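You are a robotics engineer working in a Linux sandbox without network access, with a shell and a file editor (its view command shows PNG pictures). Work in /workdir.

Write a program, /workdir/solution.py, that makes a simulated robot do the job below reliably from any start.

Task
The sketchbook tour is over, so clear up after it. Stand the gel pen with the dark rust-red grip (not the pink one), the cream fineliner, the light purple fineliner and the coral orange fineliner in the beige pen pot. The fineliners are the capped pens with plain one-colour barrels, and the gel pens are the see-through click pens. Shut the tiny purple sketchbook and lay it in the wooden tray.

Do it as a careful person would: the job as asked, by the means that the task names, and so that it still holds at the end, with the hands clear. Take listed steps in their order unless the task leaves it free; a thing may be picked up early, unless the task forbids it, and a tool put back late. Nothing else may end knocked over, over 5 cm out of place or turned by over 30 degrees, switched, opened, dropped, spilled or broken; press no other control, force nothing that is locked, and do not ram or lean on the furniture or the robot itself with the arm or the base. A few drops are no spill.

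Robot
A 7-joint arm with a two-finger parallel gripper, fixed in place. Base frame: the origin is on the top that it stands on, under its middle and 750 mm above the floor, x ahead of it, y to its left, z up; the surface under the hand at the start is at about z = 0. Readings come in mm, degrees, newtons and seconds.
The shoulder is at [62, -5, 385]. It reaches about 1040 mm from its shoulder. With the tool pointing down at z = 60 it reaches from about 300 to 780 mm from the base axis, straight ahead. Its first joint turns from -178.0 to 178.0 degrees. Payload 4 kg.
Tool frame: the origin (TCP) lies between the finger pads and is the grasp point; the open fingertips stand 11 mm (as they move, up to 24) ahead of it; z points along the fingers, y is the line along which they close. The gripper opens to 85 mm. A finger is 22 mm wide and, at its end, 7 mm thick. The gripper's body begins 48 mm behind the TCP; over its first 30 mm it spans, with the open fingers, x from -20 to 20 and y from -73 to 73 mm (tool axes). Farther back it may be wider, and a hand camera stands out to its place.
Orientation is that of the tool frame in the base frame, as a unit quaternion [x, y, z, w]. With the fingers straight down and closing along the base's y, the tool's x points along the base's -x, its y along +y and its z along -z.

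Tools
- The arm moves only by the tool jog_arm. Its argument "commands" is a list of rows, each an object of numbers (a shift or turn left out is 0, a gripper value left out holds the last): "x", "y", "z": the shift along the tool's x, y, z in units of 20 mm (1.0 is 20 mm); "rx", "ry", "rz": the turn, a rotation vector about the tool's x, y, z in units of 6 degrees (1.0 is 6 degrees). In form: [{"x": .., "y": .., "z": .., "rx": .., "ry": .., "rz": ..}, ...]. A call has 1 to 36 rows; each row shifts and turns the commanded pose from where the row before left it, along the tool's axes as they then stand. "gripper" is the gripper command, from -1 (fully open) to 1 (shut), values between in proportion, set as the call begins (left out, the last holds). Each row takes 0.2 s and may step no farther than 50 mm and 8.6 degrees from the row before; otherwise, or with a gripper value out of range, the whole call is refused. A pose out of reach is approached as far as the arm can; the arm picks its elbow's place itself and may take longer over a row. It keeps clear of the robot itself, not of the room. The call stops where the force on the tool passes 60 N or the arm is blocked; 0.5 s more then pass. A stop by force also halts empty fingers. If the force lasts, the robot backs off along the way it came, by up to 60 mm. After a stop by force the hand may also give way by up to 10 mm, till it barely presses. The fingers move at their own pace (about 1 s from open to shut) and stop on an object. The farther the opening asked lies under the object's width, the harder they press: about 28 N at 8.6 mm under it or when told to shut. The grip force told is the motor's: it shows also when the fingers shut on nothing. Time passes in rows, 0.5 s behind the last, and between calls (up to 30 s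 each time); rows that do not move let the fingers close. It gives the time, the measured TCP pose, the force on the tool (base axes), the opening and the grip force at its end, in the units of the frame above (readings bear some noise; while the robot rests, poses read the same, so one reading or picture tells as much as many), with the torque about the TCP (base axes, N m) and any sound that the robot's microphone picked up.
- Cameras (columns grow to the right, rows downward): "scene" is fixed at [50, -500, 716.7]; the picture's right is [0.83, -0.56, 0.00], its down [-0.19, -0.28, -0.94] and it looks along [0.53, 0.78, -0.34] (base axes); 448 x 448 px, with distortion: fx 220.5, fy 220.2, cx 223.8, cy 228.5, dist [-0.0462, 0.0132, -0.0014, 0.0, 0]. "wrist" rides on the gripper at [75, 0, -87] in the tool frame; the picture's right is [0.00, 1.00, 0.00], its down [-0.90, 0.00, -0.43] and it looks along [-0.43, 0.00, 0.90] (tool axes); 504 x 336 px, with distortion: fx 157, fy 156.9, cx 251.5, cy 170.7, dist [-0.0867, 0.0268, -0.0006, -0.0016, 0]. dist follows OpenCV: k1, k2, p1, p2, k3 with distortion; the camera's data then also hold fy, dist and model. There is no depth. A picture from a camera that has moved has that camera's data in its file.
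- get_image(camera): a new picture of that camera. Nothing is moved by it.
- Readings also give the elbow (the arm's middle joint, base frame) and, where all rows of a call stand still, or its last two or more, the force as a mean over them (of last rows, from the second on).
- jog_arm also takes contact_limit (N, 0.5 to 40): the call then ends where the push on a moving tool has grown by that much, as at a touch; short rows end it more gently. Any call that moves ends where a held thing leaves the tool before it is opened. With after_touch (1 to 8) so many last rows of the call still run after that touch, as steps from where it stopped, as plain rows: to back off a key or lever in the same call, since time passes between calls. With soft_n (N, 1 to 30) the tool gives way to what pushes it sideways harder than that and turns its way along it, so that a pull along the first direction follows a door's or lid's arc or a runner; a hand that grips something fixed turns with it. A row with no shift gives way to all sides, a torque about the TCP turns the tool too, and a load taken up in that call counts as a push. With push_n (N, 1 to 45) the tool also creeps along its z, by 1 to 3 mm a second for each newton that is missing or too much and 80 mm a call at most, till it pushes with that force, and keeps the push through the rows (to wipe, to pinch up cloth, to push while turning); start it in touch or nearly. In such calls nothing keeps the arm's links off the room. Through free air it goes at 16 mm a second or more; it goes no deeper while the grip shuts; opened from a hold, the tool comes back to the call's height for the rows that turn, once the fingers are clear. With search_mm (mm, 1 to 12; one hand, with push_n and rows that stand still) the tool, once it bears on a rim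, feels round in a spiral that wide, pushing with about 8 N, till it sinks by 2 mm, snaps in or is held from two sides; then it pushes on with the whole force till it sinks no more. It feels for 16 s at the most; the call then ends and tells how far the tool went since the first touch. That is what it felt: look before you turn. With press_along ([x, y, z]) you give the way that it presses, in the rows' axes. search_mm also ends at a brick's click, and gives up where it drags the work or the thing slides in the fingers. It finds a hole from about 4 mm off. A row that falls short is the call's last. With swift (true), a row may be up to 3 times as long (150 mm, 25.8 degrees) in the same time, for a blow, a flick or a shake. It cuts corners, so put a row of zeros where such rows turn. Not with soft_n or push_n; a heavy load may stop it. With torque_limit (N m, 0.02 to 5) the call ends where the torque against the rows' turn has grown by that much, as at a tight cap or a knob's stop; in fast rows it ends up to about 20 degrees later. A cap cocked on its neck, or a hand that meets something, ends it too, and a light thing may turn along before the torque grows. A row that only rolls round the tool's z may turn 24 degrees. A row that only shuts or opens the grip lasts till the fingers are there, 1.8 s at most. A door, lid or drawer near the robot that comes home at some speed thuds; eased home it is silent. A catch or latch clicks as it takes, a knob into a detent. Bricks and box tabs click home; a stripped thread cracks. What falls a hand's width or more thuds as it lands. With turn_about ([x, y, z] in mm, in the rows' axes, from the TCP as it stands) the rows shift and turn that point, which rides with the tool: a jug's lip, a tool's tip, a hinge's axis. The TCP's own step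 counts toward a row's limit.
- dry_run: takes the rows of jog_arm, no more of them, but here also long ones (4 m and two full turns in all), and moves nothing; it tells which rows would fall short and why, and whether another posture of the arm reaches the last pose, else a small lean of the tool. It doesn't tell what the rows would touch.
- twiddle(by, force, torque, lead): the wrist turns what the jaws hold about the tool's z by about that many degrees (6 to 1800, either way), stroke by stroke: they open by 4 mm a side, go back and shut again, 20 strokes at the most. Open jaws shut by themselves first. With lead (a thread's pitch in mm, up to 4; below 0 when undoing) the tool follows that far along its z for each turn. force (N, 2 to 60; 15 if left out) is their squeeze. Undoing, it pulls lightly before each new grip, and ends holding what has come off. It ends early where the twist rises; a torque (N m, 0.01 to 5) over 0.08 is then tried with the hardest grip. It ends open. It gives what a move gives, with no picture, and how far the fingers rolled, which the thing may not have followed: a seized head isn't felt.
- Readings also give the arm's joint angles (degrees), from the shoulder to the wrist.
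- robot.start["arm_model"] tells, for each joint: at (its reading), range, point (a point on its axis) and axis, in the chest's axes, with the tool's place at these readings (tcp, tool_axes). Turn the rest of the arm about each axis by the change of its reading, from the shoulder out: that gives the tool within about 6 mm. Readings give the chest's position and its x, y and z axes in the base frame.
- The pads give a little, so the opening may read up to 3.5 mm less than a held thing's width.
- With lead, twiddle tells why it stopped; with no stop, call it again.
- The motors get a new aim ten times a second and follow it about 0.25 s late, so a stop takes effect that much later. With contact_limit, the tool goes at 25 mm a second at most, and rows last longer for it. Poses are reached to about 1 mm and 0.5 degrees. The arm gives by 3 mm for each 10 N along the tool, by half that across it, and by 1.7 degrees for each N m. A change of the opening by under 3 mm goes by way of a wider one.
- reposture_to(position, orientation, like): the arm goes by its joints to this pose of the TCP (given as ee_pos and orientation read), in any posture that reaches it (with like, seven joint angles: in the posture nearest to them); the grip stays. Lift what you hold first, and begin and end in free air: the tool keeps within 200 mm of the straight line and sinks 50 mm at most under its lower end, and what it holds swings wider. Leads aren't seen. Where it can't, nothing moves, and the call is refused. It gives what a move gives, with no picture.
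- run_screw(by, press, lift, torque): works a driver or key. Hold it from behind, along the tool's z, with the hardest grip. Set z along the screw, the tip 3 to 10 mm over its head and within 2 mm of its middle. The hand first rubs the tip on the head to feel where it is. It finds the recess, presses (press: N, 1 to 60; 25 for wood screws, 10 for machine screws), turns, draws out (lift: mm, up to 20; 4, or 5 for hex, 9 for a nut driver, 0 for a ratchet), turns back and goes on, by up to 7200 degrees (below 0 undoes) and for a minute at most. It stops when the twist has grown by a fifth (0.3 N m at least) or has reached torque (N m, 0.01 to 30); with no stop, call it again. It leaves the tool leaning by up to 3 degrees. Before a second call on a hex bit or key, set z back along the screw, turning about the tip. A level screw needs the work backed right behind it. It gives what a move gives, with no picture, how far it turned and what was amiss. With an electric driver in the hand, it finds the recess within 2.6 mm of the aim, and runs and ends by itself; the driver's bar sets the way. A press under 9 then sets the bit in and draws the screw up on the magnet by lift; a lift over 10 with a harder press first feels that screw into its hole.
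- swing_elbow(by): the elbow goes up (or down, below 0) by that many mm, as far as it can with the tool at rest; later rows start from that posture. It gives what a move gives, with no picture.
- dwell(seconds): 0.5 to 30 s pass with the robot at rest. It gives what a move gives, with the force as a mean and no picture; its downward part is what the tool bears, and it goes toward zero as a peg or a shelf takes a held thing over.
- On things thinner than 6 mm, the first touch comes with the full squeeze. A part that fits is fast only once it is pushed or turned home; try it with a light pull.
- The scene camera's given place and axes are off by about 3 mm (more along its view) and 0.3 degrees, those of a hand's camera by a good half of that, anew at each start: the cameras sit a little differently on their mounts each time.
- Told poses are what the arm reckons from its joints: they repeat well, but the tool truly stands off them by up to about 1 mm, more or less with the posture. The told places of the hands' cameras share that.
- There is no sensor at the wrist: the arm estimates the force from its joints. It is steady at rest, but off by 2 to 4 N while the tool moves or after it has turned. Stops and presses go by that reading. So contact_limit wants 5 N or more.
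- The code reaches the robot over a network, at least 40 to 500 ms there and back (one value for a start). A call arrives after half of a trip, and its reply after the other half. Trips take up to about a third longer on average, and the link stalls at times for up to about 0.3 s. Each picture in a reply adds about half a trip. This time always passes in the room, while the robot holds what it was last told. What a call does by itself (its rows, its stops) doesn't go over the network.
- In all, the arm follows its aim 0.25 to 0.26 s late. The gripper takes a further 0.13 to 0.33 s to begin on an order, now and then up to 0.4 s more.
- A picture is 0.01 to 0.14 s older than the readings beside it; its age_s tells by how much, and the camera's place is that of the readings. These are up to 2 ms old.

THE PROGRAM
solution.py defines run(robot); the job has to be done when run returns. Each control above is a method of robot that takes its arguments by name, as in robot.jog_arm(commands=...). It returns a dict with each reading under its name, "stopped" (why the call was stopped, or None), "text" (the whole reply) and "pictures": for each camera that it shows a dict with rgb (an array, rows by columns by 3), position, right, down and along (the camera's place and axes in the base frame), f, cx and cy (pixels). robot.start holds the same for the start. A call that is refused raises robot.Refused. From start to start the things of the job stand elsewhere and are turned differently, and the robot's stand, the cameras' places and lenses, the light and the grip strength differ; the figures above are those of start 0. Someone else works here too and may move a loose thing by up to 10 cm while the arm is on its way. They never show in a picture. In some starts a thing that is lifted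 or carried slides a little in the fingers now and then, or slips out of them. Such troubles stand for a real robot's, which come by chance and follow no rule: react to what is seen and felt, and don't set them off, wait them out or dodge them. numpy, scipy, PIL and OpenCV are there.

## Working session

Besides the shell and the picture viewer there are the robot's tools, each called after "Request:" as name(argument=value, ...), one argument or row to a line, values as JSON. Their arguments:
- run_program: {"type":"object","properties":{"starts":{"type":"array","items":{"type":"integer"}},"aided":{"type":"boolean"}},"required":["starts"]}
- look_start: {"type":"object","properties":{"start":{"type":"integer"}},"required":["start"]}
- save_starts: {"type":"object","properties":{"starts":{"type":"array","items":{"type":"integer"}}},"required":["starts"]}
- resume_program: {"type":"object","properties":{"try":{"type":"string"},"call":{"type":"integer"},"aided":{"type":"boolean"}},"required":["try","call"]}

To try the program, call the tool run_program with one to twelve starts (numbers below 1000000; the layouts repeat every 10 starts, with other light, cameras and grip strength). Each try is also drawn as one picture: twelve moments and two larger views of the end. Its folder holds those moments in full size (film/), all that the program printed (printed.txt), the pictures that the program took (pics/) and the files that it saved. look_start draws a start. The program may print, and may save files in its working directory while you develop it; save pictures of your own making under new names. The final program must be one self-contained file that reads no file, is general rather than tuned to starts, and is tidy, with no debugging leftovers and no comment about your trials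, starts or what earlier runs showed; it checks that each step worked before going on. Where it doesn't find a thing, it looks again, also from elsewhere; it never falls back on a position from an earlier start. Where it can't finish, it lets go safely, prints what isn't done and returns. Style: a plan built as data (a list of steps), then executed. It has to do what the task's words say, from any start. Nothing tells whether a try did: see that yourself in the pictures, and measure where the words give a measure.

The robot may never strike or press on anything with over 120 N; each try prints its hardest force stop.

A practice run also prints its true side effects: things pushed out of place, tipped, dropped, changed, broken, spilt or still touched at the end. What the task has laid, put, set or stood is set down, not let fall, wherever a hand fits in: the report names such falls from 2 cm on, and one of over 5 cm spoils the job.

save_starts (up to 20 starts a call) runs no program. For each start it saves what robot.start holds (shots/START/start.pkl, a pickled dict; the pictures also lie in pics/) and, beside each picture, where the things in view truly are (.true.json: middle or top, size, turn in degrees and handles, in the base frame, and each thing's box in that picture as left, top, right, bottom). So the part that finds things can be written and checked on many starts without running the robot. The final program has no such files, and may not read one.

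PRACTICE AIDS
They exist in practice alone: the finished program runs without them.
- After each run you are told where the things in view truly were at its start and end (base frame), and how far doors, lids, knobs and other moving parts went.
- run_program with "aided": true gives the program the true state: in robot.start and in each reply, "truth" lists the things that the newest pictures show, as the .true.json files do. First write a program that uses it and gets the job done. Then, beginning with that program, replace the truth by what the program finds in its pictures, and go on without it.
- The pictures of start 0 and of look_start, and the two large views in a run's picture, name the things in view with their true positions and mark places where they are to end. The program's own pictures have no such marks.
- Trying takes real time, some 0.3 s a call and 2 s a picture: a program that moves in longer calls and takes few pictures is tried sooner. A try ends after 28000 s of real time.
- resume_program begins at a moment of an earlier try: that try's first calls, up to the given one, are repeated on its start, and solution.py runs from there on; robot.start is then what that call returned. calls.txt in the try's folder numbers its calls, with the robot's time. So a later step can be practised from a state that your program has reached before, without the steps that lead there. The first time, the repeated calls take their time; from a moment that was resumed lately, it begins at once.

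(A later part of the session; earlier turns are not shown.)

```bash
cd /workdir; cat src/e_eyes.py src/f_job.py; cat dev/spy.py
```

```text
# ---------------------------------------------------------------- looking about

CAMERA = np.array([75.0, 0.0, -88.0])
SURVEY_HEIGHT = 360.0


def viewpoint(axes, target, distance, off_axis=-3.0):
    """The pose with these axes from which the wrist camera sees the target, clear of the fingers."""
    return Pose(target - axes @ (CAMERA + distance * turn("y", off_axis)[:, 2]), axes)


def within(centre, radius):
    return lambda points: np.linalg.norm((points - centre)[..., :2], axis=-1) < radius


class Eyes:
    """Takes pictures, searches for things and remembers where they were last seen."""

    def __init__(self, robot, arm):
        self.robot, self.arm = robot, arm
        self.hand_shots, self.mount = [], np.zeros(3)
        self.load_outline = None
        self.desk_seen = np.zeros(GRID.shape[:2], bool)
        self.desk = np.ones(GRID.shape[:2], np.uint8)
        self.known, self.wide_views = {}, []
        pictures = robot.start["pictures"]
        self.take_in(View(pictures["scene"]))
        self.take_in(self.wrist_view(pictures["wrist"]))

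    def wrist_view(self, picture):
        is_open = self.arm.opening > FULL_OPENING - 1
        if is_open and len(self.hand_shots) < 8:
            self.hand_shots.append((picture, self.arm.pose))
            self.mount = mount_error(self.hand_shots)
        hidden = OPEN_HAND if is_open else WORKING_HAND if self.load_outline is None else self.load_outline
        return View(picture, self.arm.pose.axes @ self.mount, hidden)

    def look(self):
        return self.wrist_view(self.robot.get_image(camera="wrist")["pictures"]["wrist"])

    def on_desk(self, points):
        cells = np.clip(np.round((points - GRID[0, 0]) / CELL), 0, len(GRID) - 1).astype(int)
        return self.desk[cells[..., 1], cells[..., 0]] > 0

    def take_in(self, view):
        """Learns from a wide view how far the desk goes and where the tall things stand."""
        self.wide_views.append((view, {}))
        self.desk_seen |= ndimage.binary_opening(view.sample(view.shows("desk"), GRID) > 0.6, iterations=4)
        if self.desk_seen.any():
            hull = cv2.convexHull(cv2.findNonZero(self.desk_seen.astype(np.uint8)))
            self.desk = cv2.fillConvexPoly(np.zeros_like(self.desk), hull, 1)
        lamp = LAMP.find(view, self.on_desk) if self.known.get(LAMP, NOTHING).score < 0.95 else NOTHING
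        if lamp.score > max(LAMP.sure, self.known.get(LAMP, NOTHING).score):
            self.note(LAMP, lamp)
        if POT in self.known:
            pot = POT.find(view, within(self.known[POT].centre, 130))
            if pot.score > POT.sure and apart(pot.centre, self.known[POT].centre) > 25:
                self.note(POT, pot)
        return view

    def note(self, thing, found):
        self.known[thing] = found
        if thing is LAMP:
            self.arm.obstacles.update(post=Column(found.centre, 60, 0, 520), shade=Column(found.centre, 190, 390, 520))
        if thing is POT:
            self.arm.obstacles["pot"] = Column(found.centre, POT.radius, 0, POT.height)
            if "pens" in self.arm.obstacles:
                self.note_pens(self.lean)
        return found

    def note_pens(self, lean):
        """Keeps the arm clear of pens that lean out of the pot towards this azimuth."""
        self.lean = lean
        self.arm.obstacles["pens"] = Column(self.known[POT].centre + 28 * heading(lean), 40, POT.height, 150)

    def look_at(self, target, height):
        bearing = azimuth_of(target - self.arm.model.base)
        options = []
        for pitch, yaw, off_axis, higher in product((0, 15, 30, 45), (0, -45, 45, -90, 90), (-3, 10), (0, 60)):
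            distance = (height + higher) / np.cos(np.radians(pitch + off_axis))
            options.append(Option(2 * (pitch + abs(off_axis)) + 0.1 * abs(yaw) + higher,
                                  [viewpoint(tool_axes(bearing + yaw, pitch), target, distance, off_axis)], None))
        option, joints = self.arm.choose(options, self.arm.opening)
        self.arm.travel(option.poses[0], joints)
        return self.take_in(self.look())

    def find(self, thing, view, allowed=None):
        found = thing.find(view, allowed or self.on_desk)
        if thing is BOOK and TRAY in self.known and TRAY.holds(self.known[TRAY], found.centre):
            return BOOK.find(view, within(found.centre, 60), TRAY.floor)
        return found

    def leads(self, thing):
        """What the latest wide views suggest, the likeliest first."""
        for view, results in self.wide_views[-6:]:
            if thing not in results:
                results[thing] = self.find(thing, view)
        leads = [results[thing] for _, results in self.wide_views[-6:] if results[thing].score > 0.45]
        return sorted(leads, key=lambda lead: -lead.score)

    def spots(self, first):
        """Places to look at from high up: the given ones, then all of the desk that is within reach."""
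        cells = GRID[::8, ::8][self.desk[::8, ::8] > 0]
        cells = cells[within(self.arm.model.base, 1000)(cells) & ~within(self.arm.model.base, 330)(cells)]
        middle = first[0] if first else cells.mean(axis=0)
        visited = []
        for spot in first + sorted(cells, key=lambda cell: apart(cell, middle)):
            if all(apart(spot, other) > 190 for other in visited):
                visited.append(spot)
        return visited

    def close_look(self, thing, lead):
        """Follows a lead from near by; gives the sighting and the view, or None."""
        for _ in range(3):
            view = self.look_at(lead.centre, thing.look_height)
            found = self.find(thing, view)
            if found.score < 0.8 * thing.sure:
                break
            if apart(found.centre, lead.centre) < 60:
                return (self.note(thing, found), view) if found.score >= thing.sure else None
            lead = found
        return None

    def locate(self, thing):
        """Finds the thing afresh: where it was last, where wide views hint at it, or anywhere on the desk."""
        last = self.known.get(thing) or next((lead for lead in self.leads(thing) if lead.score > 0.85), None)
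        with suppress(OutOfReach):
            if last and (result := self.close_look(thing, last)):
                return result
        self.take_in(View(self.robot.get_image(camera="scene")["pictures"]["scene"]))
        for spot in self.spots([lead.centre for lead in [last] + self.leads(thing) if lead]):
            with suppress(OutOfReach):
                lead = self.find(thing, self.look_at(spot, SURVEY_HEIGHT))
                if lead.score > 0.85 * thing.sure and (result := self.close_look(thing, lead)):
                    return result
        raise Setback(f"the {thing.name} is nowhere to be seen")

    def confirm(self, thing, view, least=None):
        """The thing as this view shows it, if it is still about where it was; else None."""
        last = self.known[thing]
        found = self.find(thing, view, within(last.centre, 130))
        if found.score < (least or thing.sure):
            return None
        self.note(thing, found)
        return found if apart(found.centre, last.centre) < 12 else None

    def stays(self, thing):
        """Whether the thing is still in its place, as far as that shows from right above it."""
        return self.look().share(thing.trace, self.known[thing].at(thing.body)[None])[0] > 0.7


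# ---------------------------------------------------------------- the job

Held = namedtuple("Held", "thing pose opening")
PEN_LEAN = 21.0
SAFE_HEIGHT = 200.0
ATTEMPTS = 5


def raised(pose, height):
    return Pose(pose.position + height * UP, pose.axes)


def fingertips_at(point, axes, opening):
    """The pose that has the fingertips round the point, with their lowest edge at its height."""
    ahead = axes @ [0, 0, fingertip_reach(opening)]
    return Pose(point - ahead + FINGER_HALF_WIDTH * abs(axes[2, 0]) * UP, axes)


def crowding(view, clutter, point, azimuth, opening):
    """What it costs that other things lie where the fingers come down on both sides of the point."""
    def share(half_width, inner, outer):
        offsets = opening / 2 + np.linspace(inner, outer, 6)
        cells = lattice(np.linspace(-half_width, half_width, 10), np.r_[offsets, -offsets], 5)
        return view.sample(clutter, Sighting(1, point, azimuth).at(cells)[None]).mean()

    return 900 * share(12, 1, 8) + 60 * share(16, 1, 13)


def pen_grasps(pen, found, view):
    """Ways to take the pen by one end, with the camera towards the other: look, hover, grip."""
    clutter, options = view.clutter(), []
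    for end, (overhang, overhang_cost) in product((1, -1), pen.overhangs.items()):
        azimuth = found.azimuth + (0 if end == 1 else 180)
        opening = pen.opening if end == 1 else 22.0
        point = found.at([end * (overhang - pen.length / 2), 0, 0])
        cost = crowding(view, clutter, point, azimuth, opening) + overhang_cost + (0 if end == 1 else pen.flip_cost)
        for pitch in (0, 15, -15, 30):
            grip = fingertips_at(point, tool_axes(azimuth, pitch), opening)
            poses = [viewpoint(grip.axes, found.centre, 195), raised(grip, 24), grip]
            options.append(Option(cost + 4 * abs(pitch), poses, (opening, pen.length - overhang)))
    return options


def cover_strokes(found):
    """Ways to swing the cover shut with the closed fingers: look, hover, get behind it, follow its arc, press."""
    edge = BOOK.cover_point(found.cover, BOOK.cover_width)
    path = [BOOK.cover_point(angle, 27) for angle in (90, 70, 50, 30, 18) if angle < found.cover + 25]
    if found.cover > 75:
        path.insert(0, np.array([min(edge[0], path[0][0]) - 10, 0, np.clip(edge[2] - 8, 1.5, 28)]))
    path = [at_height(path[0], 62)] + path + [np.array([5, 0, BOOK.thickness - 5])]
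    options = []
    for yaw, pitch in product((90, -90, 0, 180), (0, 20, -20, 35, -35)):
        axes = tool_axes(found.azimuth + yaw, pitch)
        corners = lattice((-FINGER_HALF_WIDTH, FINGER_HALF_WIDTH), (-7, 7), fingertip_reach(0)) @ axes.T
        lead = corners @ (heading(found.azimuth) - UP)
        contact = corners[lead > lead.max() - 0.5].mean(axis=0)
        poses = [viewpoint(axes, found.centre, 200)] + [Pose(point - contact, axes) for point in found.at(path)]
        options.append(Option(3 * abs(pitch) * (1 if yaw % 180 else 2) + (0 if yaw % 180 else 10), poses, None))
    return options


def book_grasps(found, view, pitch_costs):
    """Ways to take the shut book, best by its head and foot, which keeps it shut: look, hover, grip."""
    clutter, options = view.clutter(), []
    for yaw in (0, 180, 90, -90):
        width = 2 * BOOK.half[0 if yaw % 180 else 1]
        cost = crowding(view, clutter, found.centre, found.azimuth + yaw, width + 12) + (80 if yaw % 180 else 0)
        for pitch, pitch_cost in pitch_costs.items():
            grip = fingertips_at(found.centre, tool_axes(found.azimuth + yaw, pitch), width + 12)
            poses = [viewpoint(grip.axes, found.centre, 190), raised(grip, 45), grip]
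            options.append(Option(cost + pitch_cost, poses, (width, pitch)))
    return options


def tray_drops(found, pitch, width):
    """Ways to lay the book in the tray: look, hover, set down."""
    options = []
    for along, yaw in product((0, -25, 25, -48, 48), range(0, 360, 30)):
        down = fingertips_at(found.at([along, 0, TRAY.floor]), tool_axes(found.azimuth + yaw, pitch), width)
        cost = abs(along) + (0 if yaw % 180 == 90 else 12 if yaw % 90 == 0 else 20)
        options.append(Option(cost, [viewpoint(down.axes, found.centre, 260), raised(down, 40), down], None))
    return options


class Job:
    def __init__(self, robot):
        self.arm = Arm(robot)
        self.eyes = Eyes(robot, self.arm)
        self.held = None

    def survey(self, thing):
        self.eyes.locate(thing)

    def approach(self, thing, options_for, opening):
        """Finds the thing and hovers over it; gives the chosen option, fitted to the latest sighting."""
        for _ in range(4):
            found, view = self.eyes.locate(thing)
            option, joints = self.arm.choose(options_for(found, view), opening)
            self.arm.travel(option.poses[0], joints)
            again = self.eyes.confirm(thing, self.eyes.look())
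            twist = (again.azimuth - found.azimuth + 90) % 180 - 90 if again else np.inf
            if abs(twist) > 10:
                continue
            spin = turn("z", twist)
            poses = [Pose(again.centre + spin @ (pose.position - found.centre), spin @ pose.axes)
                     for pose in option.poses]
            if not self.held:
                self.arm.grip(opening)
            self.arm.move(poses[1])
            if self.eyes.stays(thing):
                return option._replace(poses=poses[2:])
            self.arm.move(poses[0])
        raise Setback(f"the {thing.name} does not stay where it was seen")

    def pick(self, thing, grip, opening, widths):
        """Feels for the surface, shuts the fingers just above it and lifts the thing."""
        arm = self.arm
        if abs(arm.opening - opening) > 1.5:
            arm.grip(opening)
        arm.move(raised(grip, 20))
        arm.feel(raised(grip, -3))
        arm.shift((1.5 + fingertip_reach(widths[0]) - fingertip_reach(opening)) * UP)
        arm.grip(0)
        if not widths[0] < arm.opening < widths[1]:
            width = arm.opening
            arm.grip(opening)
            raise Setback(f"the fingers shut to {width:.0f} mm, which is not the {thing.name}")
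        self.held = Held(thing, arm.pose, opening)
        self.eyes.load_outline = HAND_WITH_BOOK if thing is BOOK else HAND_WITH_PEN
        arm.shift(15 * UP, step=8)
        arm.shift(60 * UP, step=20)

    def release(self, opening):
        self.arm.grip(opening)
        self.held, self.eyes.load_outline, self.arm.load = None, None, np.zeros((0, 4))

    def insertions(self, tip, way, lane):
        """Ways to put the held pen in the pot, leaning away from the hand: stand off, above, inside, down."""
        pot, options = self.eyes.known[POT], []
        pitch = PEN_LEAN - 90 + np.degrees(np.arctan2(way[2], way[0]))
        for azimuth in range(0, 360, 15):
            if "pens" in self.arm.obstacles:
                cost = 4 * abs((azimuth - self.eyes.lean + 180) % 360 - 180)
            else:
                cost = sum(max(0, 220 - apart(pot.centre + 55 * heading(azimuth), found.centre))
                           for thing, found in self.eyes.known.items() if thing in (BOOK, TRAY))
            axes = tool_axes(azimuth + 180, pitch)
            points = pot._replace(azimuth=azimuth).at([[-95, 0, 122], [-12, lane, 112], [-15, lane, 60],
                                                       [-16, lane, POT.floor + 3]])
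            options.append(Option(cost, [Pose(point - axes @ tip, axes) for point in points], azimuth))
        return options

    def stand_pen(self, pen, lane):
        arm, eyes = self.arm, self.eyes
        option = self.approach(pen, lambda found, view: pen_grasps(pen, found, view), pen.opening)
        (grip,), (opening, reach) = option.poses, option.detail
        self.pick(pen, grip, opening, (5.5, 16.5))
        way = grip.axes.T @ heading(azimuth_of(grip.axes[:, 0]))
        tip = np.array([0, 0, 20.0]) + reach * way
        arm.load = np.c_[tip - np.array([[0], [30], [60]]) * way, np.full(3, 8.0)]
        eyes.look()
        for _ in range(4):
            option, joints = arm.choose(self.insertions(tip, way, lane), arm.opening, ignoring=("pot", "pens"))
            arm.travel(option.poses[0], joints)
            before = eyes.known[POT]
            pot = eyes.confirm(POT, eyes.look(), 0.45)
            if pot:
                stand_off, above, inside, down = (Pose(pose.position + (pot.centre - before.centre) / 2, pose.axes)
                                                  for pose in option.poses)
                arm.move(above, step=20)
                eyes.look()
                arm.move(inside, step=12)
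                arm.feel(down)
                if eyes.stays(POT):
                    break
                arm.move(above)
            eyes.locate(POT)
        else:
            raise Setback("the pen pot does not stay where it was seen")
        self.release(arm.opening + 12)
        arm.shift(15 * UP - 40 * arm.pose.axes[:, 2], step=15)
        eyes.note_pens(option.detail)
        arm.move(stand_off)
        arm.grip(FULL_OPENING)
        print("standing", pen.name, pen.standing(eyes.look(), eyes.known[POT]))

    def shut_book(self):
        arm = self.arm
        option = self.approach(BOOK, lambda found, view: cover_strokes(found), 0)
        if arm.feel(option.poses[0]):
            raise Setback("the fingers met something on their way behind the cover")
        arm.jog(option.poses[1:-1], 2.5, contact_limit=8)
        arm.feel(option.poses[-1])
        gap = arm.pose.position[2] - option.poses[-1].position[2] - 5
        arm.shift(70 * UP, step=15)
        arm.grip(FULL_OPENING)
        found = self.eyes.locate(BOOK)[0]
        print("shut", gap, found)
        if gap > 2.5 or found.cover > 15:
            raise Setback("the cover is still open")

    def lay_book(self):
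        arm, eyes = self.arm, self.eyes
        tray, pitch_costs = eyes.known[TRAY], {}
        for pitch in (0, 15, -15, 28, -28, 40):
            with suppress(OutOfReach):
                pitch_costs[pitch] = 3 * abs(pitch) + arm.choose(tray_drops(tray, pitch, 53), 65)[0].cost
        option = self.approach(BOOK, lambda found, view: book_grasps(found, view, pitch_costs), 65)
        (grip,), (width, pitch) = option.poses, option.detail
        self.pick(BOOK, grip, width + 12, (width - 6, width + 5))
        arm.load = np.array([[0, 0, 10, 28.0]])
        eyes.look()
        (down,) = self.approach(TRAY, lambda found, view: tray_drops(found, pitch, width), width + 12).poses
        arm.move(raised(down, 22))
        arm.feel(raised(down, -3))
        print("down", arm.pose.position - down.position)
        self.release(width + 10)
        arm.shift(70 * UP, step=15)
        arm.grip(FULL_OPENING)
        eyes.known[BOOK] = Sighting(1.0, at_height(down.position, 0), 0.0)
        found = eyes.locate(BOOK)[0]
        print("laid", found)

    def recover(self):
        """Lifts the hand clear and frees it; a thing that it still holds goes back where it was taken from."""
        arm = self.arm
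        if self.held:
            arm.grip(0)
            if arm.opening < 4:
                self.eyes.known[self.held.thing] = Sighting(1.0, at_height(arm.pose.position, 0), 0.0)
                self.release(20)
        arm.jog([raised(arm.pose, max(0.0, SAFE_HEIGHT - arm.pose.position[2]))])
        if self.held:
            _, pose, opening = self.held
            option, joints = arm.choose([Option(0, [raised(pose, 80), pose], None)], opening)
            arm.travel(option.poses[0], joints)
            arm.feel(pose)
            self.release(opening)
            arm.shift(120 * UP)
        arm.grip(FULL_OPENING)


Step = namedtuple("Step", "aim action arguments")
PLAN = [
    Step("find the pen pot", Job.survey, (POT,)),
    Step("find the tray", Job.survey, (TRAY,)),
    Step("find the sketchbook", Job.survey, (BOOK,)),
    Step("stand the rust-red gel pen in the pot", Job.stand_pen, (GEL_PEN, -6.5)),
    Step("stand the cream fineliner in the pot", Job.stand_pen, (CREAM_PEN, 6.0)),
    Step("stand the light purple fineliner in the pot", Job.stand_pen, (PURPLE_PEN, -17.0)),
    Step("stand the coral fineliner in the pot", Job.stand_pen, (CORAL_PEN, 17.0)),
    Step("shut the sketchbook", Job.shut_book, ()),
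    Step("lay the sketchbook in the tray", Job.lay_book, ()),
    Step("take the hand clear", Job.recover, ()),
]


def carry_out(job, step):
    """Tries a step until it works; tells whether it did."""
    for _ in range(ATTEMPTS):
        try:
            step.action(job, *step.arguments)
            return True
        except Setback as setback:
            print(f"Setback in '{step.aim}': {setback}")
            with suppress(Setback):
                job.recover()
    return False


def run(robot):
    job = Job(robot)
    undone = [step.aim for step in PLAN if not carry_out(job, step)]
    print("Not done: " + "; ".join(undone) if undone else "All done.")
import pickle as _pk
np.set_printoptions(precision=1,suppress=True,linewidth=200)
class Spy:
    """dev only: logs calls and keeps pictures"""
    def __init__(s,robot):
        s.r=robot; s.start=robot.start; s.Refused=robot.Refused; s.last=robot.start; s.shots=[]; s.log=open('log.txt','w')
        for cam,pic in robot.start['pictures'].items(): s.keep(cam,robot.start)
    def keep(s,cam,r):
        s.shots.append({'pic':r['pictures'][cam],'truth':r.get('truth'),'p':np.array(s.last['ee_pos']),'R':Rotation.from_quat(s.last['orientation']).as_matrix(),'w':s.last['gripper_width'],'cam':cam})
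    def say(s,*a): print(*a,file=s.log,flush=True)
    def __getattr__(s,name):
        f=getattr(s.r,name)
        def call(**kw):
            try: r=f(**kw)
            except s.Refused as e:
                s.say(name,'REFUSED',e); raise
            if name=='get_image':
                s.keep(kw['camera'],r); s.say('  shot',len(s.shots)-1,kw['camera'])
            elif 'ee_pos' in r:
                s.last=r
                extra={k:v for k,v in r.items() if k not in ('stopped','text','time_s','ee_pos','orientation','wrist_force','moment','gripper_width','gripper_force','joint angles','elbow',"joints allow a turn about the tool's z of",'chest position','chest axes','truth','pictures')}
                s.say(' ',name[:3],{k:round(v,2) for k,v in kw.items() if k in('gripper','contact_limit')} or '',r['time_s'],r['ee_pos'],'F',r['wrist_force'],'w',r['gripper_width'],'q',np.round(r['joint angles']).astype(int),(r['stopped'] or '')[:90],extra or '')
            return r
        return call
    def save(s): _pk.dump(s.shots,open('shots.pkl','wb'))
def _wrap(cls,name,fmt):
    f=getattr(cls,name)
    def g(*a,**k):
        import time; t=time.process_time()
        r=f(*a,**k); SPY.say('   ',name,fmt(a,r),f'{time.process_time()-t:.1f}s'); return r
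    setattr(cls,name,g)
_S=lambda r:f'{r.score:.2f} {r.centre} az {r.azimuth:.1f} c {r.cover:.0f}'
_wrap(Eyes,'find',lambda a,r:a[1].name+' '+_S(r))
_wrap(Eyes,'stays',lambda a,r:f'{a[1].name} {r}')
_wrap(Arm,'choose',lambda a,r:f'cost {r[0].cost:.0f} {r[0].detail} {r[1].round()}')
_co=carry_out
def carry_out(job,step):
    SPY.say('STEP',step.aim); return _co(job,step)
_print=print
def print(*a,**k):
    _print(*a,**k)
    if not k: SPY.say('PRINT',*a)
_run=run
def run(robot):
    global SPY
    SPY=Spy(robot)
    try: _run(SPY)
    finally: SPY.save()
```

```bash
cd /workdir; for s in 18; do awk '/STEP lay the/{f=1} f' runs/007_start$s/log.txt | cut -c1-190 | head -90; done; cat dev/data.py dev/mont.py dev/ana.py
```

```text
STEP lay the sketchbook in the tray
    choose cost 0 None [ 39.  35.   0. 107.  -0.  38.  96.] 0.0s
    choose cost 0 None [ 23.  41.   0. 102. -20.  44. 127.] 0.1s
    choose cost 0 None [ 38.  35.   0. 107. -23.  42. -66.] 0.0s
    choose cost 0 None [ 13.  51.   0.  94. -29.  55. 143.] 0.1s
    choose cost 0 None [ 25.  40.   0. 103. -34.  52. -46.] 0.0s
    choose cost 0 None [  7.  61.   0.  83. 146. -67. -30.] 0.1s
    choose cost 6 None [29. 52.  0. 88. -0. 40.  0.] 0.0s
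  rep  253.3 [524.6, 261.0, 92.0] F [-0.2, 0.4, 1.2] w 85.2 q [29 52  0 88  1 40 -1]  
  shot 43 wrist
    find tiny sketchbook 0.96 [581.3 292.6   0. ] az 46.0 c 0 1.0s
    choose cost 0 (np.float64(53.0), 0) [27. 51.  0. 87. -0. 41. 19.] 0.0s
  rep  256.2 [536.1, 245.6, 101.9] F [0.6, -0.1, -0.4] w 85.2 q [27 51  0 88  0 41 18]  
  shot 44 wrist
    find tiny sketchbook 0.96 [581.  292.6   0. ] az 225.6 c 0 0.7s
  jog {'gripper': -0.53} 258.3 [535.7, 245.7, 101.4] F [0.7, -0.1, 0.4] w 65.1 q [27 51  0 88  0 41 18]  {'mean force': [0.58, -0.01, -0.21]}
  jog  259.5 [580.7, 292.9, 63.3] F [1.8, 0.5, 0.7] w 65.1 q [29 61  0 72  0 47 17]  
  shot 45 wrist
    stays tiny sketchbook True 0.0s
  jog  260.6 [581.2, 292.2, 37.9] F [0.9, 0.0, 0.7] w 65.1 q [29 64  0 72  0 44 17]  
  jog {'contact_limit': 6.0} 263.2 [582.1, 293.1, 17.4] F [-0.1, -0.2, 3.6] w 65.7 q [29 66  0 71  0 43 16]  
  jog  264.1 [581.0, 292.7, 20.7] F [0.5, -0.3, -1.0] w 65.1 q [29 66  0 71  0 43 16]  
  jog {'gripper': 1.0} 266.0 [581.7, 292.9, 21.3] F [-1.0, -1.7, 1.9] w 49.6 q [29 65  0 71  0 43 16]  {'mean force': [-0.5, -1.28, 0.69]}
  jog  267.0 [581.2, 292.5, 36.2] F [-1.0, -0.1, 0.2] w 49.6 q [29 64  0 72  0 44 16]  
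  jog  268.2 [581.3, 292.0, 95.1] F [0.3, 0.4, -1.0] w 49.6 q [29 58  0 72  0 50 16]  
  shot 46 wrist
    choose cost 6 None [ 47.  26.   0. 117.  -0.  37.   0.] 0.0s
  rep  271.1 [317.0, 273.9, 202.4] F [0.9, -0.1, -2.3] w 49.6 q [ 46  26  -1 117   1  37  -1]  
  shot 47 wrist
    find wooden tray 0.59 [370.1 328.4   0. ] az 44.5 c 0 0.1s
  shot 48 scene
    find wooden tray 0.05 [452.9 328.8   0. ] az 175.2 c 0 0.1s
    find wooden tray 0.19 [409.8 323.2   0. ] az 72.5 c 0 0.1s
    find wooden tray 0.19 [404.3 348.4   0. ] az 42.8 c 0 0.1s
    find wooden tray 0.18 [402.6 350.4   0. ] az 44.5 c 0 0.1s
    find wooden tray 0.59 [370.1 328.4   0. ] az 44.5 c 0 0.1s
    find wooden tray 0.92 [349.2 313.5   0. ] az 44.5 c 0 0.1s
    choose cost 6 None [ 47.  19.   0. 111.  -0.  50.   0.] 0.0s
  rep  273.8 [319.3, 276.8, 272.3] F [0.1, -0.1, -0.5] w 49.6 q [ 46  19  -2 110   1  50  -1]  
  shot 49 wrist
    find wooden tray 0.76 [358.1 317.9   0. ] az 44.2 c 0 0.1s
    choose cost 6 None [ 47.  26.   0. 117.  -0.  37.   0.] 0.0s
  rep  275.6 [316.9, 274.7, 201.9] F [0.4, -0.5, -1.4] w 49.6 q [ 46  26  -2 116   2  37  -2]  
  shot 50 wrist
    find wooden tray 0.59 [372.9 331.7   0. ] az 45.2 c 0 0.2s
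    choose cost 6 None [24. 28.  0. 96. -0. 56.  0.] 0.0s
  rep  277.7 [477.4, 184.8, 272.8] F [-0.6, -1.0, -0.2] w 49.6 q [24 28  0 96 -1 56  1]  
  shot 51 wrist
    find wooden tray 0.42 [412.3 364.2   0. ] az 44.5 c 0 0.1s
    choose cost 6 None [62. 38.  0. 78. -0. 64.  0.] 0.0s
  rep  280.5 [310.2, 478.0, 272.0] F [-1.0, -1.4, -0.9] w 49.6 q [61 38 -2 78  2 64 -1]  
  shot 52 wrist
    find wooden tray 0.13 [457.4 338.9   0. ] az 106.8 c 0 0.1s
    choose cost 10 None [ 68.  11.   0. 122.  -0.  47.  53.] 0.0s
  rep  284.2 [172.5, 287.8, 272.7] F [1.8, 0.0, -2.1] w 49.6 q [ 66  11  -3 122   1  47  51]  
  shot 53 wrist
    find wooden tray 0.46 [351.8 319.5   0. ] az 44.8 c 0 0.1s
    choose cost 6 None [45. 46.  0. 62. -0. 72.  0.] 0.1s
  rep  288.1 [488.4, 424.5, 271.6] F [-0.3, -0.1, -1.0] w 49.3 q [45 46  0 61  0 72  0]  
  shot 54 wrist
    find wooden tray 0.05 [393.9 607.7   0. ] az 19.5 c 0 0.1s
    choose cost 10 None [ 10.  10.   0. 123.  -0.  46. -52.] 0.1s
  rep  291.9 [358.4, 53.5, 272.3] F [2.1, -0.9, 0.0] w 49.3 q [ 11  10   1 124   0  46 -52]  
  shot 55 wrist
    find wooden tray 0.14 [455.8 372.9   0. ] az 84.5 c 0 0.1s
    choose cost 6 None [27. 62.  0. 29. -0. 89.  0.] 0.1s
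  rep  295.1 [570.8, 172.3, 297.9] F [-0.8, 0.3, 0.8] w 49.3 q [ 18  36   0  76   0  68 -26]  
  rep  298.0 [670.0, 310.6, 272.0] F [-0.6, 0.3, -0.2] w 49.3 q [26 62 -2 29  2 89  0]  
  shot 56 wrist
    find wooden tray 0.05 [867.9 -73.4   0. ] az 74.5 c 0 0.1s
    choose cost 20 None [54. 57.  0. 38. -0. 84.  0.] 0.0s
  rep  301.1 [447.9, 543.7, 271.3] F [2.4, -1.7, -0.3] w 49.3 q [54 57  0 38  0 84  0]  
  shot 57 wrist
    find wooden tray 0.06 [456.2 648.    0. ] az 45.2 c 0 0.1s
    choose cost 6 None [ 2. 30.  0. 92. -0. 58.  0.] 0.0s
  rep  305.3 [535.8, 15.1, 272.5] F [1.5, -1.0, 0.5] w 49.3 q [ 3 30  1 92 -1 58  1]  
  shot 58 wrist
    find wooden tray 0.43 [402.9 348.3   0. ] az 42.8 c 0 0.1s
    choose cost 36 None [39. 53.  0. 53. -0. 60.  0.] 0.1s
  rep  308.2 [621.3, 450.5, 255.0] F [1.3, -0.3, 0.8] w 49.3 q [38 53 -1 52  1 60  0]  
  shot 59 wrist
    find wooden tray 0.05 [869.  -79.7   0. ] az 22.2 c 0 0.1s
    choose cost 36 None [11. 38.  0. 82. -0. 44.  0.] 0.1s
  rep  310.7 [660.1, 119.1, 256.2] F [-0.9, -1.3, -0.5] w 49.3 q [11 38  0 82  0 44  0]  
  shot 60 wrist
    find wooden tray 0.06 [870.5 -80.    0. ] az 16.5 c 0 0.1s
    choose cost 6 None [-28.  13.   0. 120.  -0.  47.   0.] 0.0s
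  rep  313.5 [349.9, -150.2, 272.1] F [0.4, -0.1, -0.7] w 49.3 q [-26  13   1 120   0  48   0]  
  shot 61 wrist
    find wooden tray 0.72 [361.2 306.2   0. ] az 45.2 c 0 0.1s
import pickle,glob,json,sys,time
for _f in sorted(glob.glob('/workdir/src/*.py')): exec(compile(open(_f).read(),_f,'exec'))
np.set_printoptions(precision=2,suppress=True,linewidth=200)
def W(s):
    if s%10==0: return (lambda x,y,z=0:np.array([x,y,z],float)),0
    if s%10==5: return (lambda x,y,z=0:np.array([x-100,y,z],float)),0
    return (lambda x,y,z=0:turn('z',-135)@np.array([x-1200.5,y-.3,z])),-135
POTS={0:(409,75),1:(584,598),2:(520,629),3:(507,578),4:(475,511),5:(402,5),6:(530,387),7:(563,550),8:(679,716),9:(330,414)}
TRAYS={0:(897,31,-15),1:(295,268,-97),2:(373,355,66),3:(318,349,-53),4:(251,254,99),5:(823,-76,-29),6:(299,405,-115),7:(216,287,-73),8:(357,315,-136),9:(160,288,-165)}
TP={'rust':((730,280),308,132),'cream':((487,272),237,142),'purple':((515,268),226,142),'coral':((497,234),45,145)}
def shots(run): return pickle.load(open(f'/workdir/runs/{run}/shots.pkl','rb'))
def ortho(v,s,c,size,res=1,z=5,img=None):
    f,a=W(s); X,Y=np.meshgrid(np.arange(-size[0]/2,size[0]/2,res),np.arange(size[1]/2,-size[1]/2,-res))
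    P=f(*c,z)+X[...,None]*heading(a)+Y[...,None]*heading(a+90)
    return v.sample(v.rgb if img is None else img,P)
def sheet(ims,cols,name='/workdir/v/a.png'):
    ims=[np.clip(i,0,255).astype(np.uint8) for i in ims]
    ims=[np.dstack([i]*3) if i.ndim==2 else i for i in ims]
    while len(ims)%cols: ims.append(ims[0]*0)
    cv2.imwrite(name,np.vstack([np.hstack(ims[i:i+cols]) for i in range(0,len(ims),cols)])[...,::-1])
def deskfn(s):
    f,a=W(s); o=f(0,0)
    def al(P):
        x=(P-o)@heading(a); y=(P-o)@heading(a+90); return (x>-150)&(x<1400)&(y>-140)&(y<660)
    return al
PENS={'rust':GEL_PEN,'cream':CREAM_PEN,'purple':PURPLE_PEN,'coral':CORAL_PEN}
def penerr(s,k,r):
    f,a=W(s); c,az,L=TP[k]; d=r.centre-f(*c); m=360
    return np.array([r.score,d@heading(az+a),d@heading(az+a+90),(r.azimuth-az-a+m/2)%m-m/2])
def mk(sh,e=np.zeros(3)): return View(sh['pic'],sh['R']@e if sh['cam']=='wrist' else 0,None if sh['cam']!='wrist' else OPEN_HAND if sh['w']>84 else HAND_WITH_PEN if 5<sh['w']<15.5 else WORKING_HAND)
try: E=pickle.load(open('/workdir/dev/E.pkl','rb'))
except Exception: pass
def strip(v,c,az,img=None,L=90,Wd=16,z=4.8,res=.33):
    al,ac=np.arange(-L,L,res),np.arange(-Wd,Wd,res)
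    P=placed(lattice(al,ac,z),np.r_[c[:2],az]).reshape(len(al),-1,3).transpose(1,0,2).copy()
    return v.sample(v.rgb if img is None else img,P)
import pickle,cv2,numpy as np,sys
S=pickle.load(open(sys.argv[1]+'/shots.pkl','rb'))
idx=eval(sys.argv[2]); cols=int(sys.argv[3]) if len(sys.argv)>3 else 3; sc=float(sys.argv[4]) if len(sys.argv)>4 else 1
ims=[]
for i in idx:
    if i>=len(S): break
    im=S[i]['pic']['rgb']
    if im.shape[0]!=336: im=np.pad(cv2.resize(im,(336,336)),((0,0),(0,168),(0,0)))
    im=cv2.resize(im,None,fx=sc,fy=sc,interpolation=cv2.INTER_CUBIC); cv2.putText(im,str(i),(5,20),0,.7,(255,255,0),2); ims.append(im)
while len(ims)%cols: ims.append(ims[0]*0)
cv2.imwrite(sys.argv[5] if len(sys.argv)>5 else 'v/a.png',np.vstack([np.hstack(ims[i:i+cols]) for i in range(0,len(ims),cols)])[...,::-1]); print(len(S))
exec(open('/workdir/dev/data.py').read())
np.set_printoptions(precision=0,suppress=True,linewidth=250)
for run in sys.argv[1:]:
    S=shots(run.split('/')[-1]); print(run); prev=None; out=[]; last={}
    for i,sh in enumerate(S):
        T=sh['truth'] or []
        for t in T:
            if t['name'] in('pen pot','wooden display tray'):
                c=np.array(t['centre'])
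                if t['name'] in last and np.linalg.norm(c-last[t['name']][0])>4: print('  MOVED',i,t['name'],last[t['name']],c,t['yaw'])
                last[t['name']]=(c,t['yaw'])
        held=(5<sh['w']<15.5 or 35<sh['w']<56) and sh['cam']=='wrist'
        if held:
            c=[(sh['R'].T@(np.array(t['centre'])-sh['p']),t) for t in T if t['name'] in('gel pen','fineliner pen','tiny sketchbook','tiny sketchbook cover')]
            c=[x for x in c if abs(x[0][1])<7 and np.linalg.norm(x[0])<90]
            if c:
                x=min(c,key=lambda x:abs(x[0][1])); out.append(f"{i}:{x[0][0]:.0f},{x[0][2]:.0f}")
            else: out.append(f'{i}:-')
        elif out and out[-1]!='|': out.append('|')
    print('  ',*out)
```

```bash
cd /workdir; python dev/mont.py runs/007_start18 "[46,47,49,53]" 2 1.5 v/a.png
```

```text
163
```

View /workdir/v/a.png

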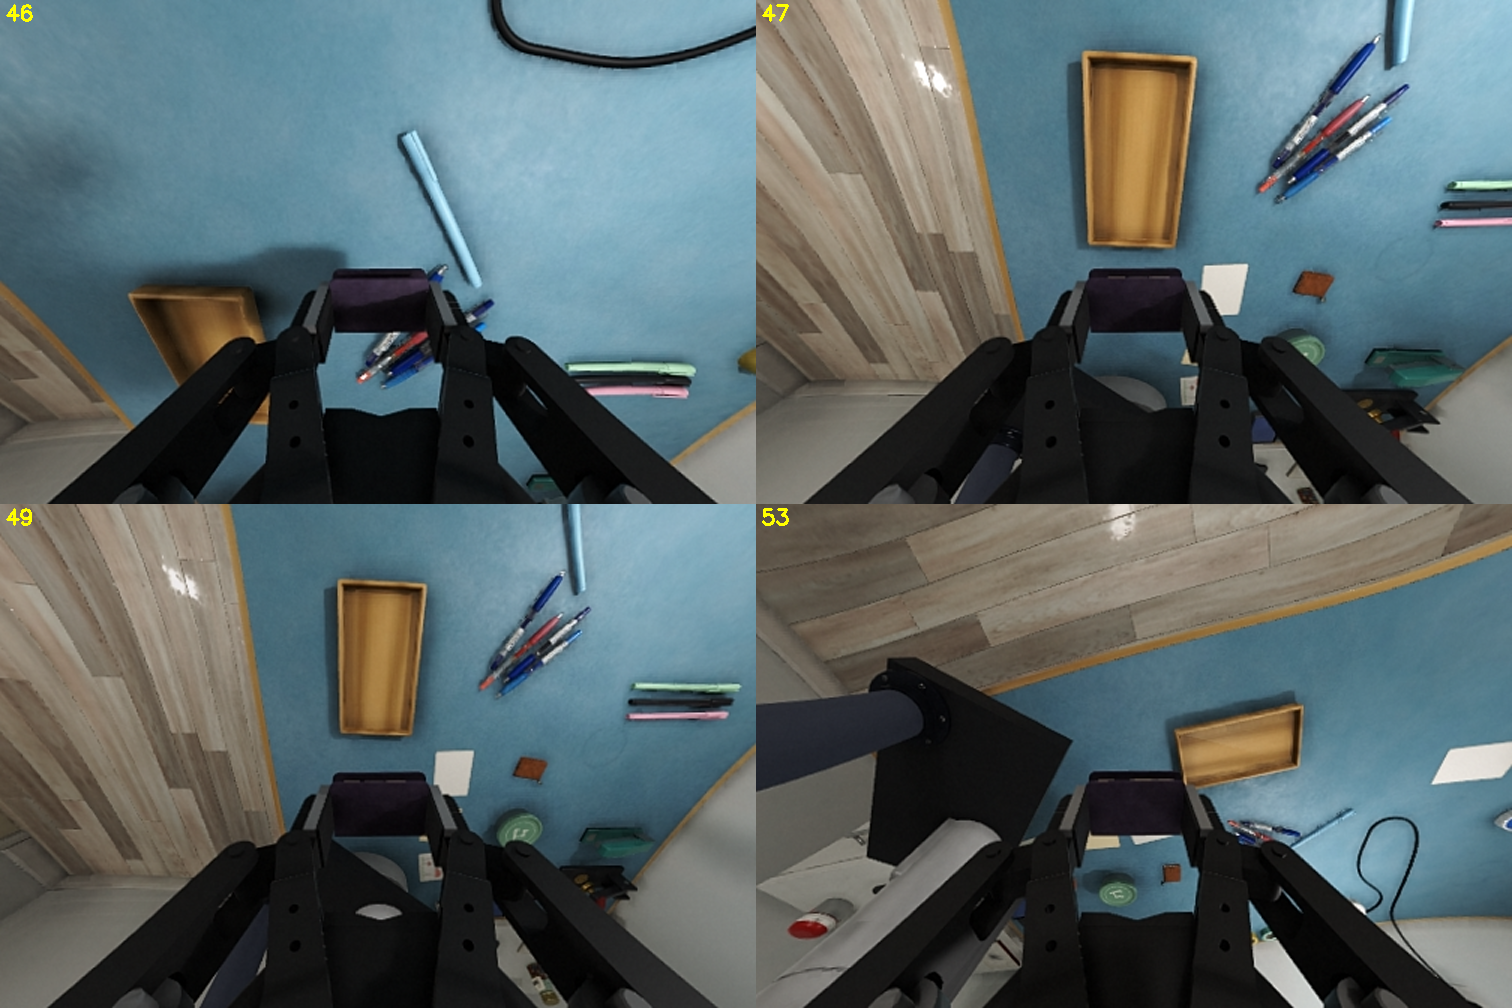

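```bash
cd /workdir; python dev/ana.py runs/007*; for s in 19 25; do echo == $s; awk '/STEP lay the/{f=1} f' runs/007_start$s/log.txt | grep -v "choose\|^  shot" | cut -c1-110 | head -32; done
```

```text
runs/007_start14
   12:46,20 13:47,20 14:46,20 15:46,20 | 23:41,19 24:42,19 25:42,19 26:41,20 | 31:57,18 32:57,19 33:56,19 34:57,19 | 39:42,18 40:41,19 41:41,19 42:41,19 | 51:-2,11 52:-2,12 53:-3,12 54:-2,12 |
runs/007_start17
   12:47,21 13:47,20 14:47,20 15:47,20 | 20:42,19 21:42,20 22:42,20 23:43,20 | 28:56,19 29:56,19 30:56,20 31:56,19 | 36:41,18 37:41,20 38:41,19 39:41,18 | 48:-0,11 49:-1,12 50:-1,18 51:-2,18 |
runs/007_start18
   8:48,20 9:49,20 10:48,19 11:48,20 | 18:42,21 19:41,20 20:41,20 21:42,20 | 26:56,19 27:57,19 28:57,19 29:56,19 | 34:43,21 35:43,20 36:43,19 37:43,19 | 46:-3,12 47:-3,18 | 49:-4,18 50:-3,19 51:-3,19 52:-2,12 53:-2,20 54:-2,20 55:-2,12 56:-1,12 57:-2,11 58:-2,21 59:-1,11 60:-2,22 61:-15,32 62:-14,32 63:-15,32 64:-0,11 | 66:-14,33 67:-0,11 68:-14,33 69:-13,32 70:-13,33 71:0,11 72:1,11 73:1,11 74:2,11 75:1,12 76:2,11 77:2,11 78:-13,32 79:-14,32 80:1,11 81:-13,32 | 83:1,11 84:1,11 85:2,11 86:2,11 87:-14,32 88:2,11 89:2,11 90:-13,31 91:2,11 92:1,11 93:-13,32 94:2,11 95:2,12 96:2,11 97:1,11 98:1,11 | 100:2,12 101:-14,32 102:2,11 103:2,12 104:-14,33 105:2,12 106:2,11 107:2,10 108:2,11 109:1,11 110:-13,32 111:2,11 112:1,11 113:2,11 114:2,11 |
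runs/007_start19
   10:47,20 11:46,20 12:46,19 13:46,20 | 20:42,19 21:42,20 22:42,20 23:42,19 | 30:57,20 | 34:56,20 | 38:57,19 39:56,21 40:56,20 41:56,21 | 46:42,18 47:41,18 48:41,19 49:41,19 | 58:-1,13 59:-9,32 60:-10,33 61:-10,33 62:-10,33 63:-10,33 64:-10,33 65:-11,33 66:-9,35 | 70:-2,18 71:-1,18 72:-0,11 73:-1,18 74:-1,18 75:-1,12 76:-1,18 77:-1,19 78:-12,32 | 95:-11,33 96:-10,32 97:-11,32 98:-10,33 99:-10,35 100:-10,37 101:-2,15 102:-11,38 103:-12,37 |
runs/007_start21
   10:49,20 11:49,20 12:49,20 13:49,20 | 18:42,21 19:42,21 20:41,20 21:41,21 | 26:57,20 27:56,20 28:56,19 29:56,19 | 34:41,21 35:42,21 36:42,20 37:42,19 | 46:-1,13 47:-2,14 48:-1,13 49:-12,33 |
runs/007_start25
   12:48,20 13:49,20 14:48,20 15:48,20 | 20:43,21 21:43,20 22:43,20 23:42,20 | 28:58,21 29:58,20 30:58,20 31:59,20 | 36:40,21 37:40,21 38:40,21 39:41,21 | 48:-1,12 49:-1,13 50:-1,13 51:-1,18 52:-1,12 53:-1,13 54:-1,13 55:-0,11 56:-0,13 | 60:-0,11 61:-1,19 62:-0,11 63:-0,19 64:-0,11 65:-1,18 66:-1,20 67:1,10 68:0,10 | 72:-0,8 73:-0,16 74:0,8 75:-0,16 76:-1,16 77:-0,17 78:-0,8 79:-0,8 80:-1,17 | 84:-2,12 85:-2,20 86:-1,13 87:-1,12 88:-1,20 89:-1,12 90:-0,21 91:-1,12 92:-1,13 | 96:9,32 97:-1,15 98:-0,16 99:0,16 100:11,36 101:-0,15 102:-1,16 103:-0,16 104:-0,16
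runs/007_start27
   14:46,20 15:46,20 16:45,20 17:46,20 | 22:41,18 23:41,19 24:41,18 25:41,20 | 30:56,19 31:55,19 32:56,18 33:55,20 | 38:41,18 39:42,20 40:42,19 41:41,19 | 50:-10,31 51:-1,13 52:-1,13 53:-1,14 |
runs/007_start28
   12:45,20 13:46,20 14:45,20 15:45,20 | 25:41,20 26:42,19 27:43,20 28:42,19 | 33:56,22 34:57,21 35:57,21 36:57,21 | 41:42,19 42:42,19 43:41,19 44:41,19 | 53:-10,34 54:-1,14 55:-1,14 56:-1,14 | 58:-1,14 59:-1,13 60:-1,14 61:-1,14 62:-1,14 63:-1,14 64:-1,16 65:-0,16 66:-0,17 67:0,17 68:-10,42 69:-0,21 70:0,21 71:1,21 72:0,21 73:0,21 | 75:1,22 76:1,21 77:-0,21 | 81:-2,21 82:-1,16 83:-2,22 84:-1,15 |
== 19
STEP lay the sketchbook in the tray
  rep  388.0 [523.1, 259.8, 91.6] F [-0.6, 1.0, -0.1] w 85.3 q [29 52  0 88  0 40  0]  
    find tiny sketchbook 0.95 [580.6 292.    0. ] az 44.2 c 0 0.9s
  rep  391.1 [534.2, 247.2, 102.1] F [-2.2, 0.0, -0.1] w 85.3 q [27 51 -1 88  1 41 16]  
    find tiny sketchbook 0.95 [580.1 291.9   0. ] az 226.0 c 0 0.9s
  jog {'gripper': -0.53} 393.9 [533.9, 247.1, 101.7] F [-1.2, -0.1, 0.7] w 65.3 q [27 51 -1 88  1 41 16]  {'me
  jog  395.3 [580.0, 292.2, 62.8] F [-0.6, 1.1, 1.1] w 65.3 q [28 61 -1 72  1 47 16]  
    stays tiny sketchbook True 0.0s
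  jog  396.6 [581.2, 292.2, 40.1] F [-1.2, 0.8, 1.6] w 65.3 q [28 63 -1 72  2 44 16]  
  jog {'contact_limit': 6.0} 399.6 [579.1, 291.5, 17.5] F [-1.5, -0.6, 2.3] w 65.5 q [29 66 -1 72  2 42 16] st
  jog  400.5 [578.7, 291.4, 21.9] F [-1.1, -0.1, 1.0] w 65.3 q [29 65 -1 72  2 43 16]  
  jog {'gripper': 1.0} 402.6 [578.8, 291.5, 22.1] F [-0.5, -0.7, 0.9] w 49.1 q [29 65 -1 72  2 43 16]  {'mean 
  jog  403.7 [579.0, 291.6, 38.0] F [-0.5, 0.5, -0.5] w 49.1 q [29 64 -1 72  2 44 16]  
  jog  405.0 [578.7, 291.9, 97.5] F [-0.1, -1.3, 0.1] w 49.1 q [28 58 -2 73  2 50 16]  
  rep  411.3 [278.7, 247.5, 202.3] F [1.8, 3.6, -0.5] w 49.1 q [ 47  22  -2 125   2  33 111]  
    find wooden tray 0.64 [158.5 288.3   0. ] az 15.5 c 0 0.1s
  rep  414.8 [217.5, 304.8, 171.7] F [2.0, 4.3, -0.7] w 49.1 q [ 47  30 -21 124  21  30 111]  
    find wooden tray 0.54 [159.8 289.    0. ] az 15.0 c 0 0.1s
  rep  417.3 [278.1, 247.5, 202.6] F [1.8, 3.0, 0.1] w 49.1 q [ 48  22  -1 125   0  33 112]  
    find wooden tray 0.65 [158.7 288.4   0. ] az 15.0 c 0 0.2s
  rep  420.9 [218.2, 304.8, 171.8] F [1.2, 4.3, -0.6] w 49.1 q [ 47  30 -21 124  20  30 112]  
    find wooden tray 0.45 [126.7 279.8   0. ] az 15.0 c 0 0.1s
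  rep  423.4 [277.7, 247.6, 202.0] F [-0.3, 3.9, -0.2] w 49.1 q [ 48  22  -1 125   0  33 112]  
    find wooden tray 0.65 [158.6 288.6   0. ] az 15.0 c 0 0.1s
  rep  427.1 [218.2, 304.5, 171.6] F [3.1, 3.9, -0.3] w 49.1 q [ 46  29 -21 124  21  30 112]  
    find wooden tray 0.54 [160.9 288.8   0. ] az 15.0 c 0 0.1s
  rep  429.6 [277.8, 247.7, 201.8] F [2.5, 3.4, -1.1] w 49.1 q [ 48  22  -1 125   1  33 112]  
    find wooden tray 0.65 [159.1 288.3   0. ] az 15.2 c 0 0.1s
  rep  433.0 [217.8, 304.4, 171.7] F [2.4, 5.0, 0.3] w 49.1 q [ 47  30 -21 124  20  30 113]  
    find wooden tray 0.54 [160.4 289.4   0. ] az 15.0 c 0 0.1s
PRINT Setback in 'lay the sketchbook in the tray': the wooden tray does not stay where it was seen
  jog {'gripper': 1.0} 434.5 [218.0, 304.1, 171.8] F [2.5, 5.4, 0.3] w 49.1 q [ 47  30 -21 124  20  30 113]  {
== 25
STEP lay the sketchbook in the tray
  rep  252.0 [462.5, 143.5, 92.1] F [0.3, 0.5, -0.7] w 85.2 q [ 19  44   0 110   1  25  51]  
    find tiny sketchbook 0.96 [484.5 205.1   0. ] az 180.4 c 0 1.1s
  rep  258.3 [419.4, 204.8, 101.8] F [-0.6, 0.9, -1.7] w 85.2 q [ 30  42   0 113  -1  24 -28]  
    find tiny sketchbook 0.96 [484.8 204.1   0. ] az 180.5 c 0 0.8s
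  jog {'gripper': -0.53} 260.7 [419.4, 204.7, 101.7] F [-0.6, 0.3, -1.6] w 65.3 q [ 30  42   0 113  -1  24 -28
  jog  261.9 [485.1, 203.8, 62.9] F [0.0, 0.1, -2.0] w 65.3 q [ 26  51   0 101   0  28 -25]  
    stays tiny sketchbook True 0.0s
  jog  263.0 [484.7, 203.9, 38.6] F [-1.3, -0.1, -1.0] w 65.3 q [ 26  54   0 102  -1  25 -25]  
  jog {'contact_limit': 6.0} 265.6 [484.7, 204.6, 17.6] F [0.2, -0.6, 2.8] w 65.6 q [ 26  56   0 101   0  22 -
  jog  266.5 [484.9, 204.3, 20.8] F [0.3, -0.4, -0.8] w 65.3 q [ 26  56   0 101   0  23 -24]  
  jog {'gripper': 1.0} 268.4 [485.0, 204.3, 21.4] F [0.0, -0.3, 1.0] w 49.1 q [ 26  56   0 101   0  23 -25]  {
  jog  269.4 [484.6, 204.4, 35.5] F [0.7, -0.7, -1.1] w 49.1 q [ 26  54   0 102   0  24 -25]  
  jog  270.6 [484.9, 204.0, 95.4] F [1.4, 0.0, -0.8] w 49.1 q [ 26  47   0 102   0  31 -25]  
  rep  273.5 [679.3, 109.3, 135.3] F [0.5, -0.4, -0.9] w 49.1 q [ 10  58   0  62   0  59 -12]  
  rep  276.2 [766.4, -70.7, 201.9] F [0.8, -0.1, -0.7] w 49.1 q [-6 70  1 22 -1 87  0]  
    find wooden tray 0.65 [825.  -76.2   0. ] az 150.2 c 0 0.1s
  rep  279.7 [772.0, -46.1, 171.6] F [0.9, -0.4, 0.2] w 49.1 q [ -4  72   1  23  -1  84 -26]  
    find wooden tray 0.54 [824.4 -76.9   0. ] az 150.2 c 0 0.1s
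  rep  282.2 [765.1, -70.4, 202.5] F [1.7, 0.5, -0.9] w 49.1 q [-6 70 -2 24  2 86  0]  
    find wooden tray 0.65 [825.9 -77.    0. ] az 150.2 c 0 0.1s
  rep  285.6 [772.6, -46.5, 171.2] F [0.1, -0.7, -0.5] w 49.1 q [ -4  73   1  23  -1  85 -25]  
    find wooden tray 0.54 [824.4 -77.1   0. ] az 150.5 c 0 0.1s
  rep  288.1 [766.1, -71.1, 201.6] F [1.5, -0.3, -0.2] w 49.1 q [-6 70 -1 23  1 87  0]  
    find wooden tray 0.66 [825.9 -76.5   0. ] az 150.5 c 0 0.1s
  rep  291.6 [772.7, -46.2, 171.7] F [0.6, 0.9, -0.5] w 49.1 q [ -4  72   1  24  -1  84 -25]  
    find wooden tray 0.54 [824. -77.   0.] az 150.5 c 0 0.1s
  rep  294.2 [766.4, -71.0, 201.4] F [1.0, 0.5, -0.9] w 49.1 q [-6 70 -1 22  1 87  0]  
    find wooden tray 0.66 [825.3 -76.5   0. ] az 150.5 c 0 0.1s
  rep  297.7 [772.3, -45.8, 172.0] F [-0.8, -0.4, -0.7] w 49.1 q [ -4  72   1  24  -1  84 -25]  
    find wooden tray 0.54 [823.5 -76.6   0. ] az 150.5 c 0 0.1s
PRINT Setback in 'lay the sketchbook in the tray': the wooden tray does not stay where it was seen
```

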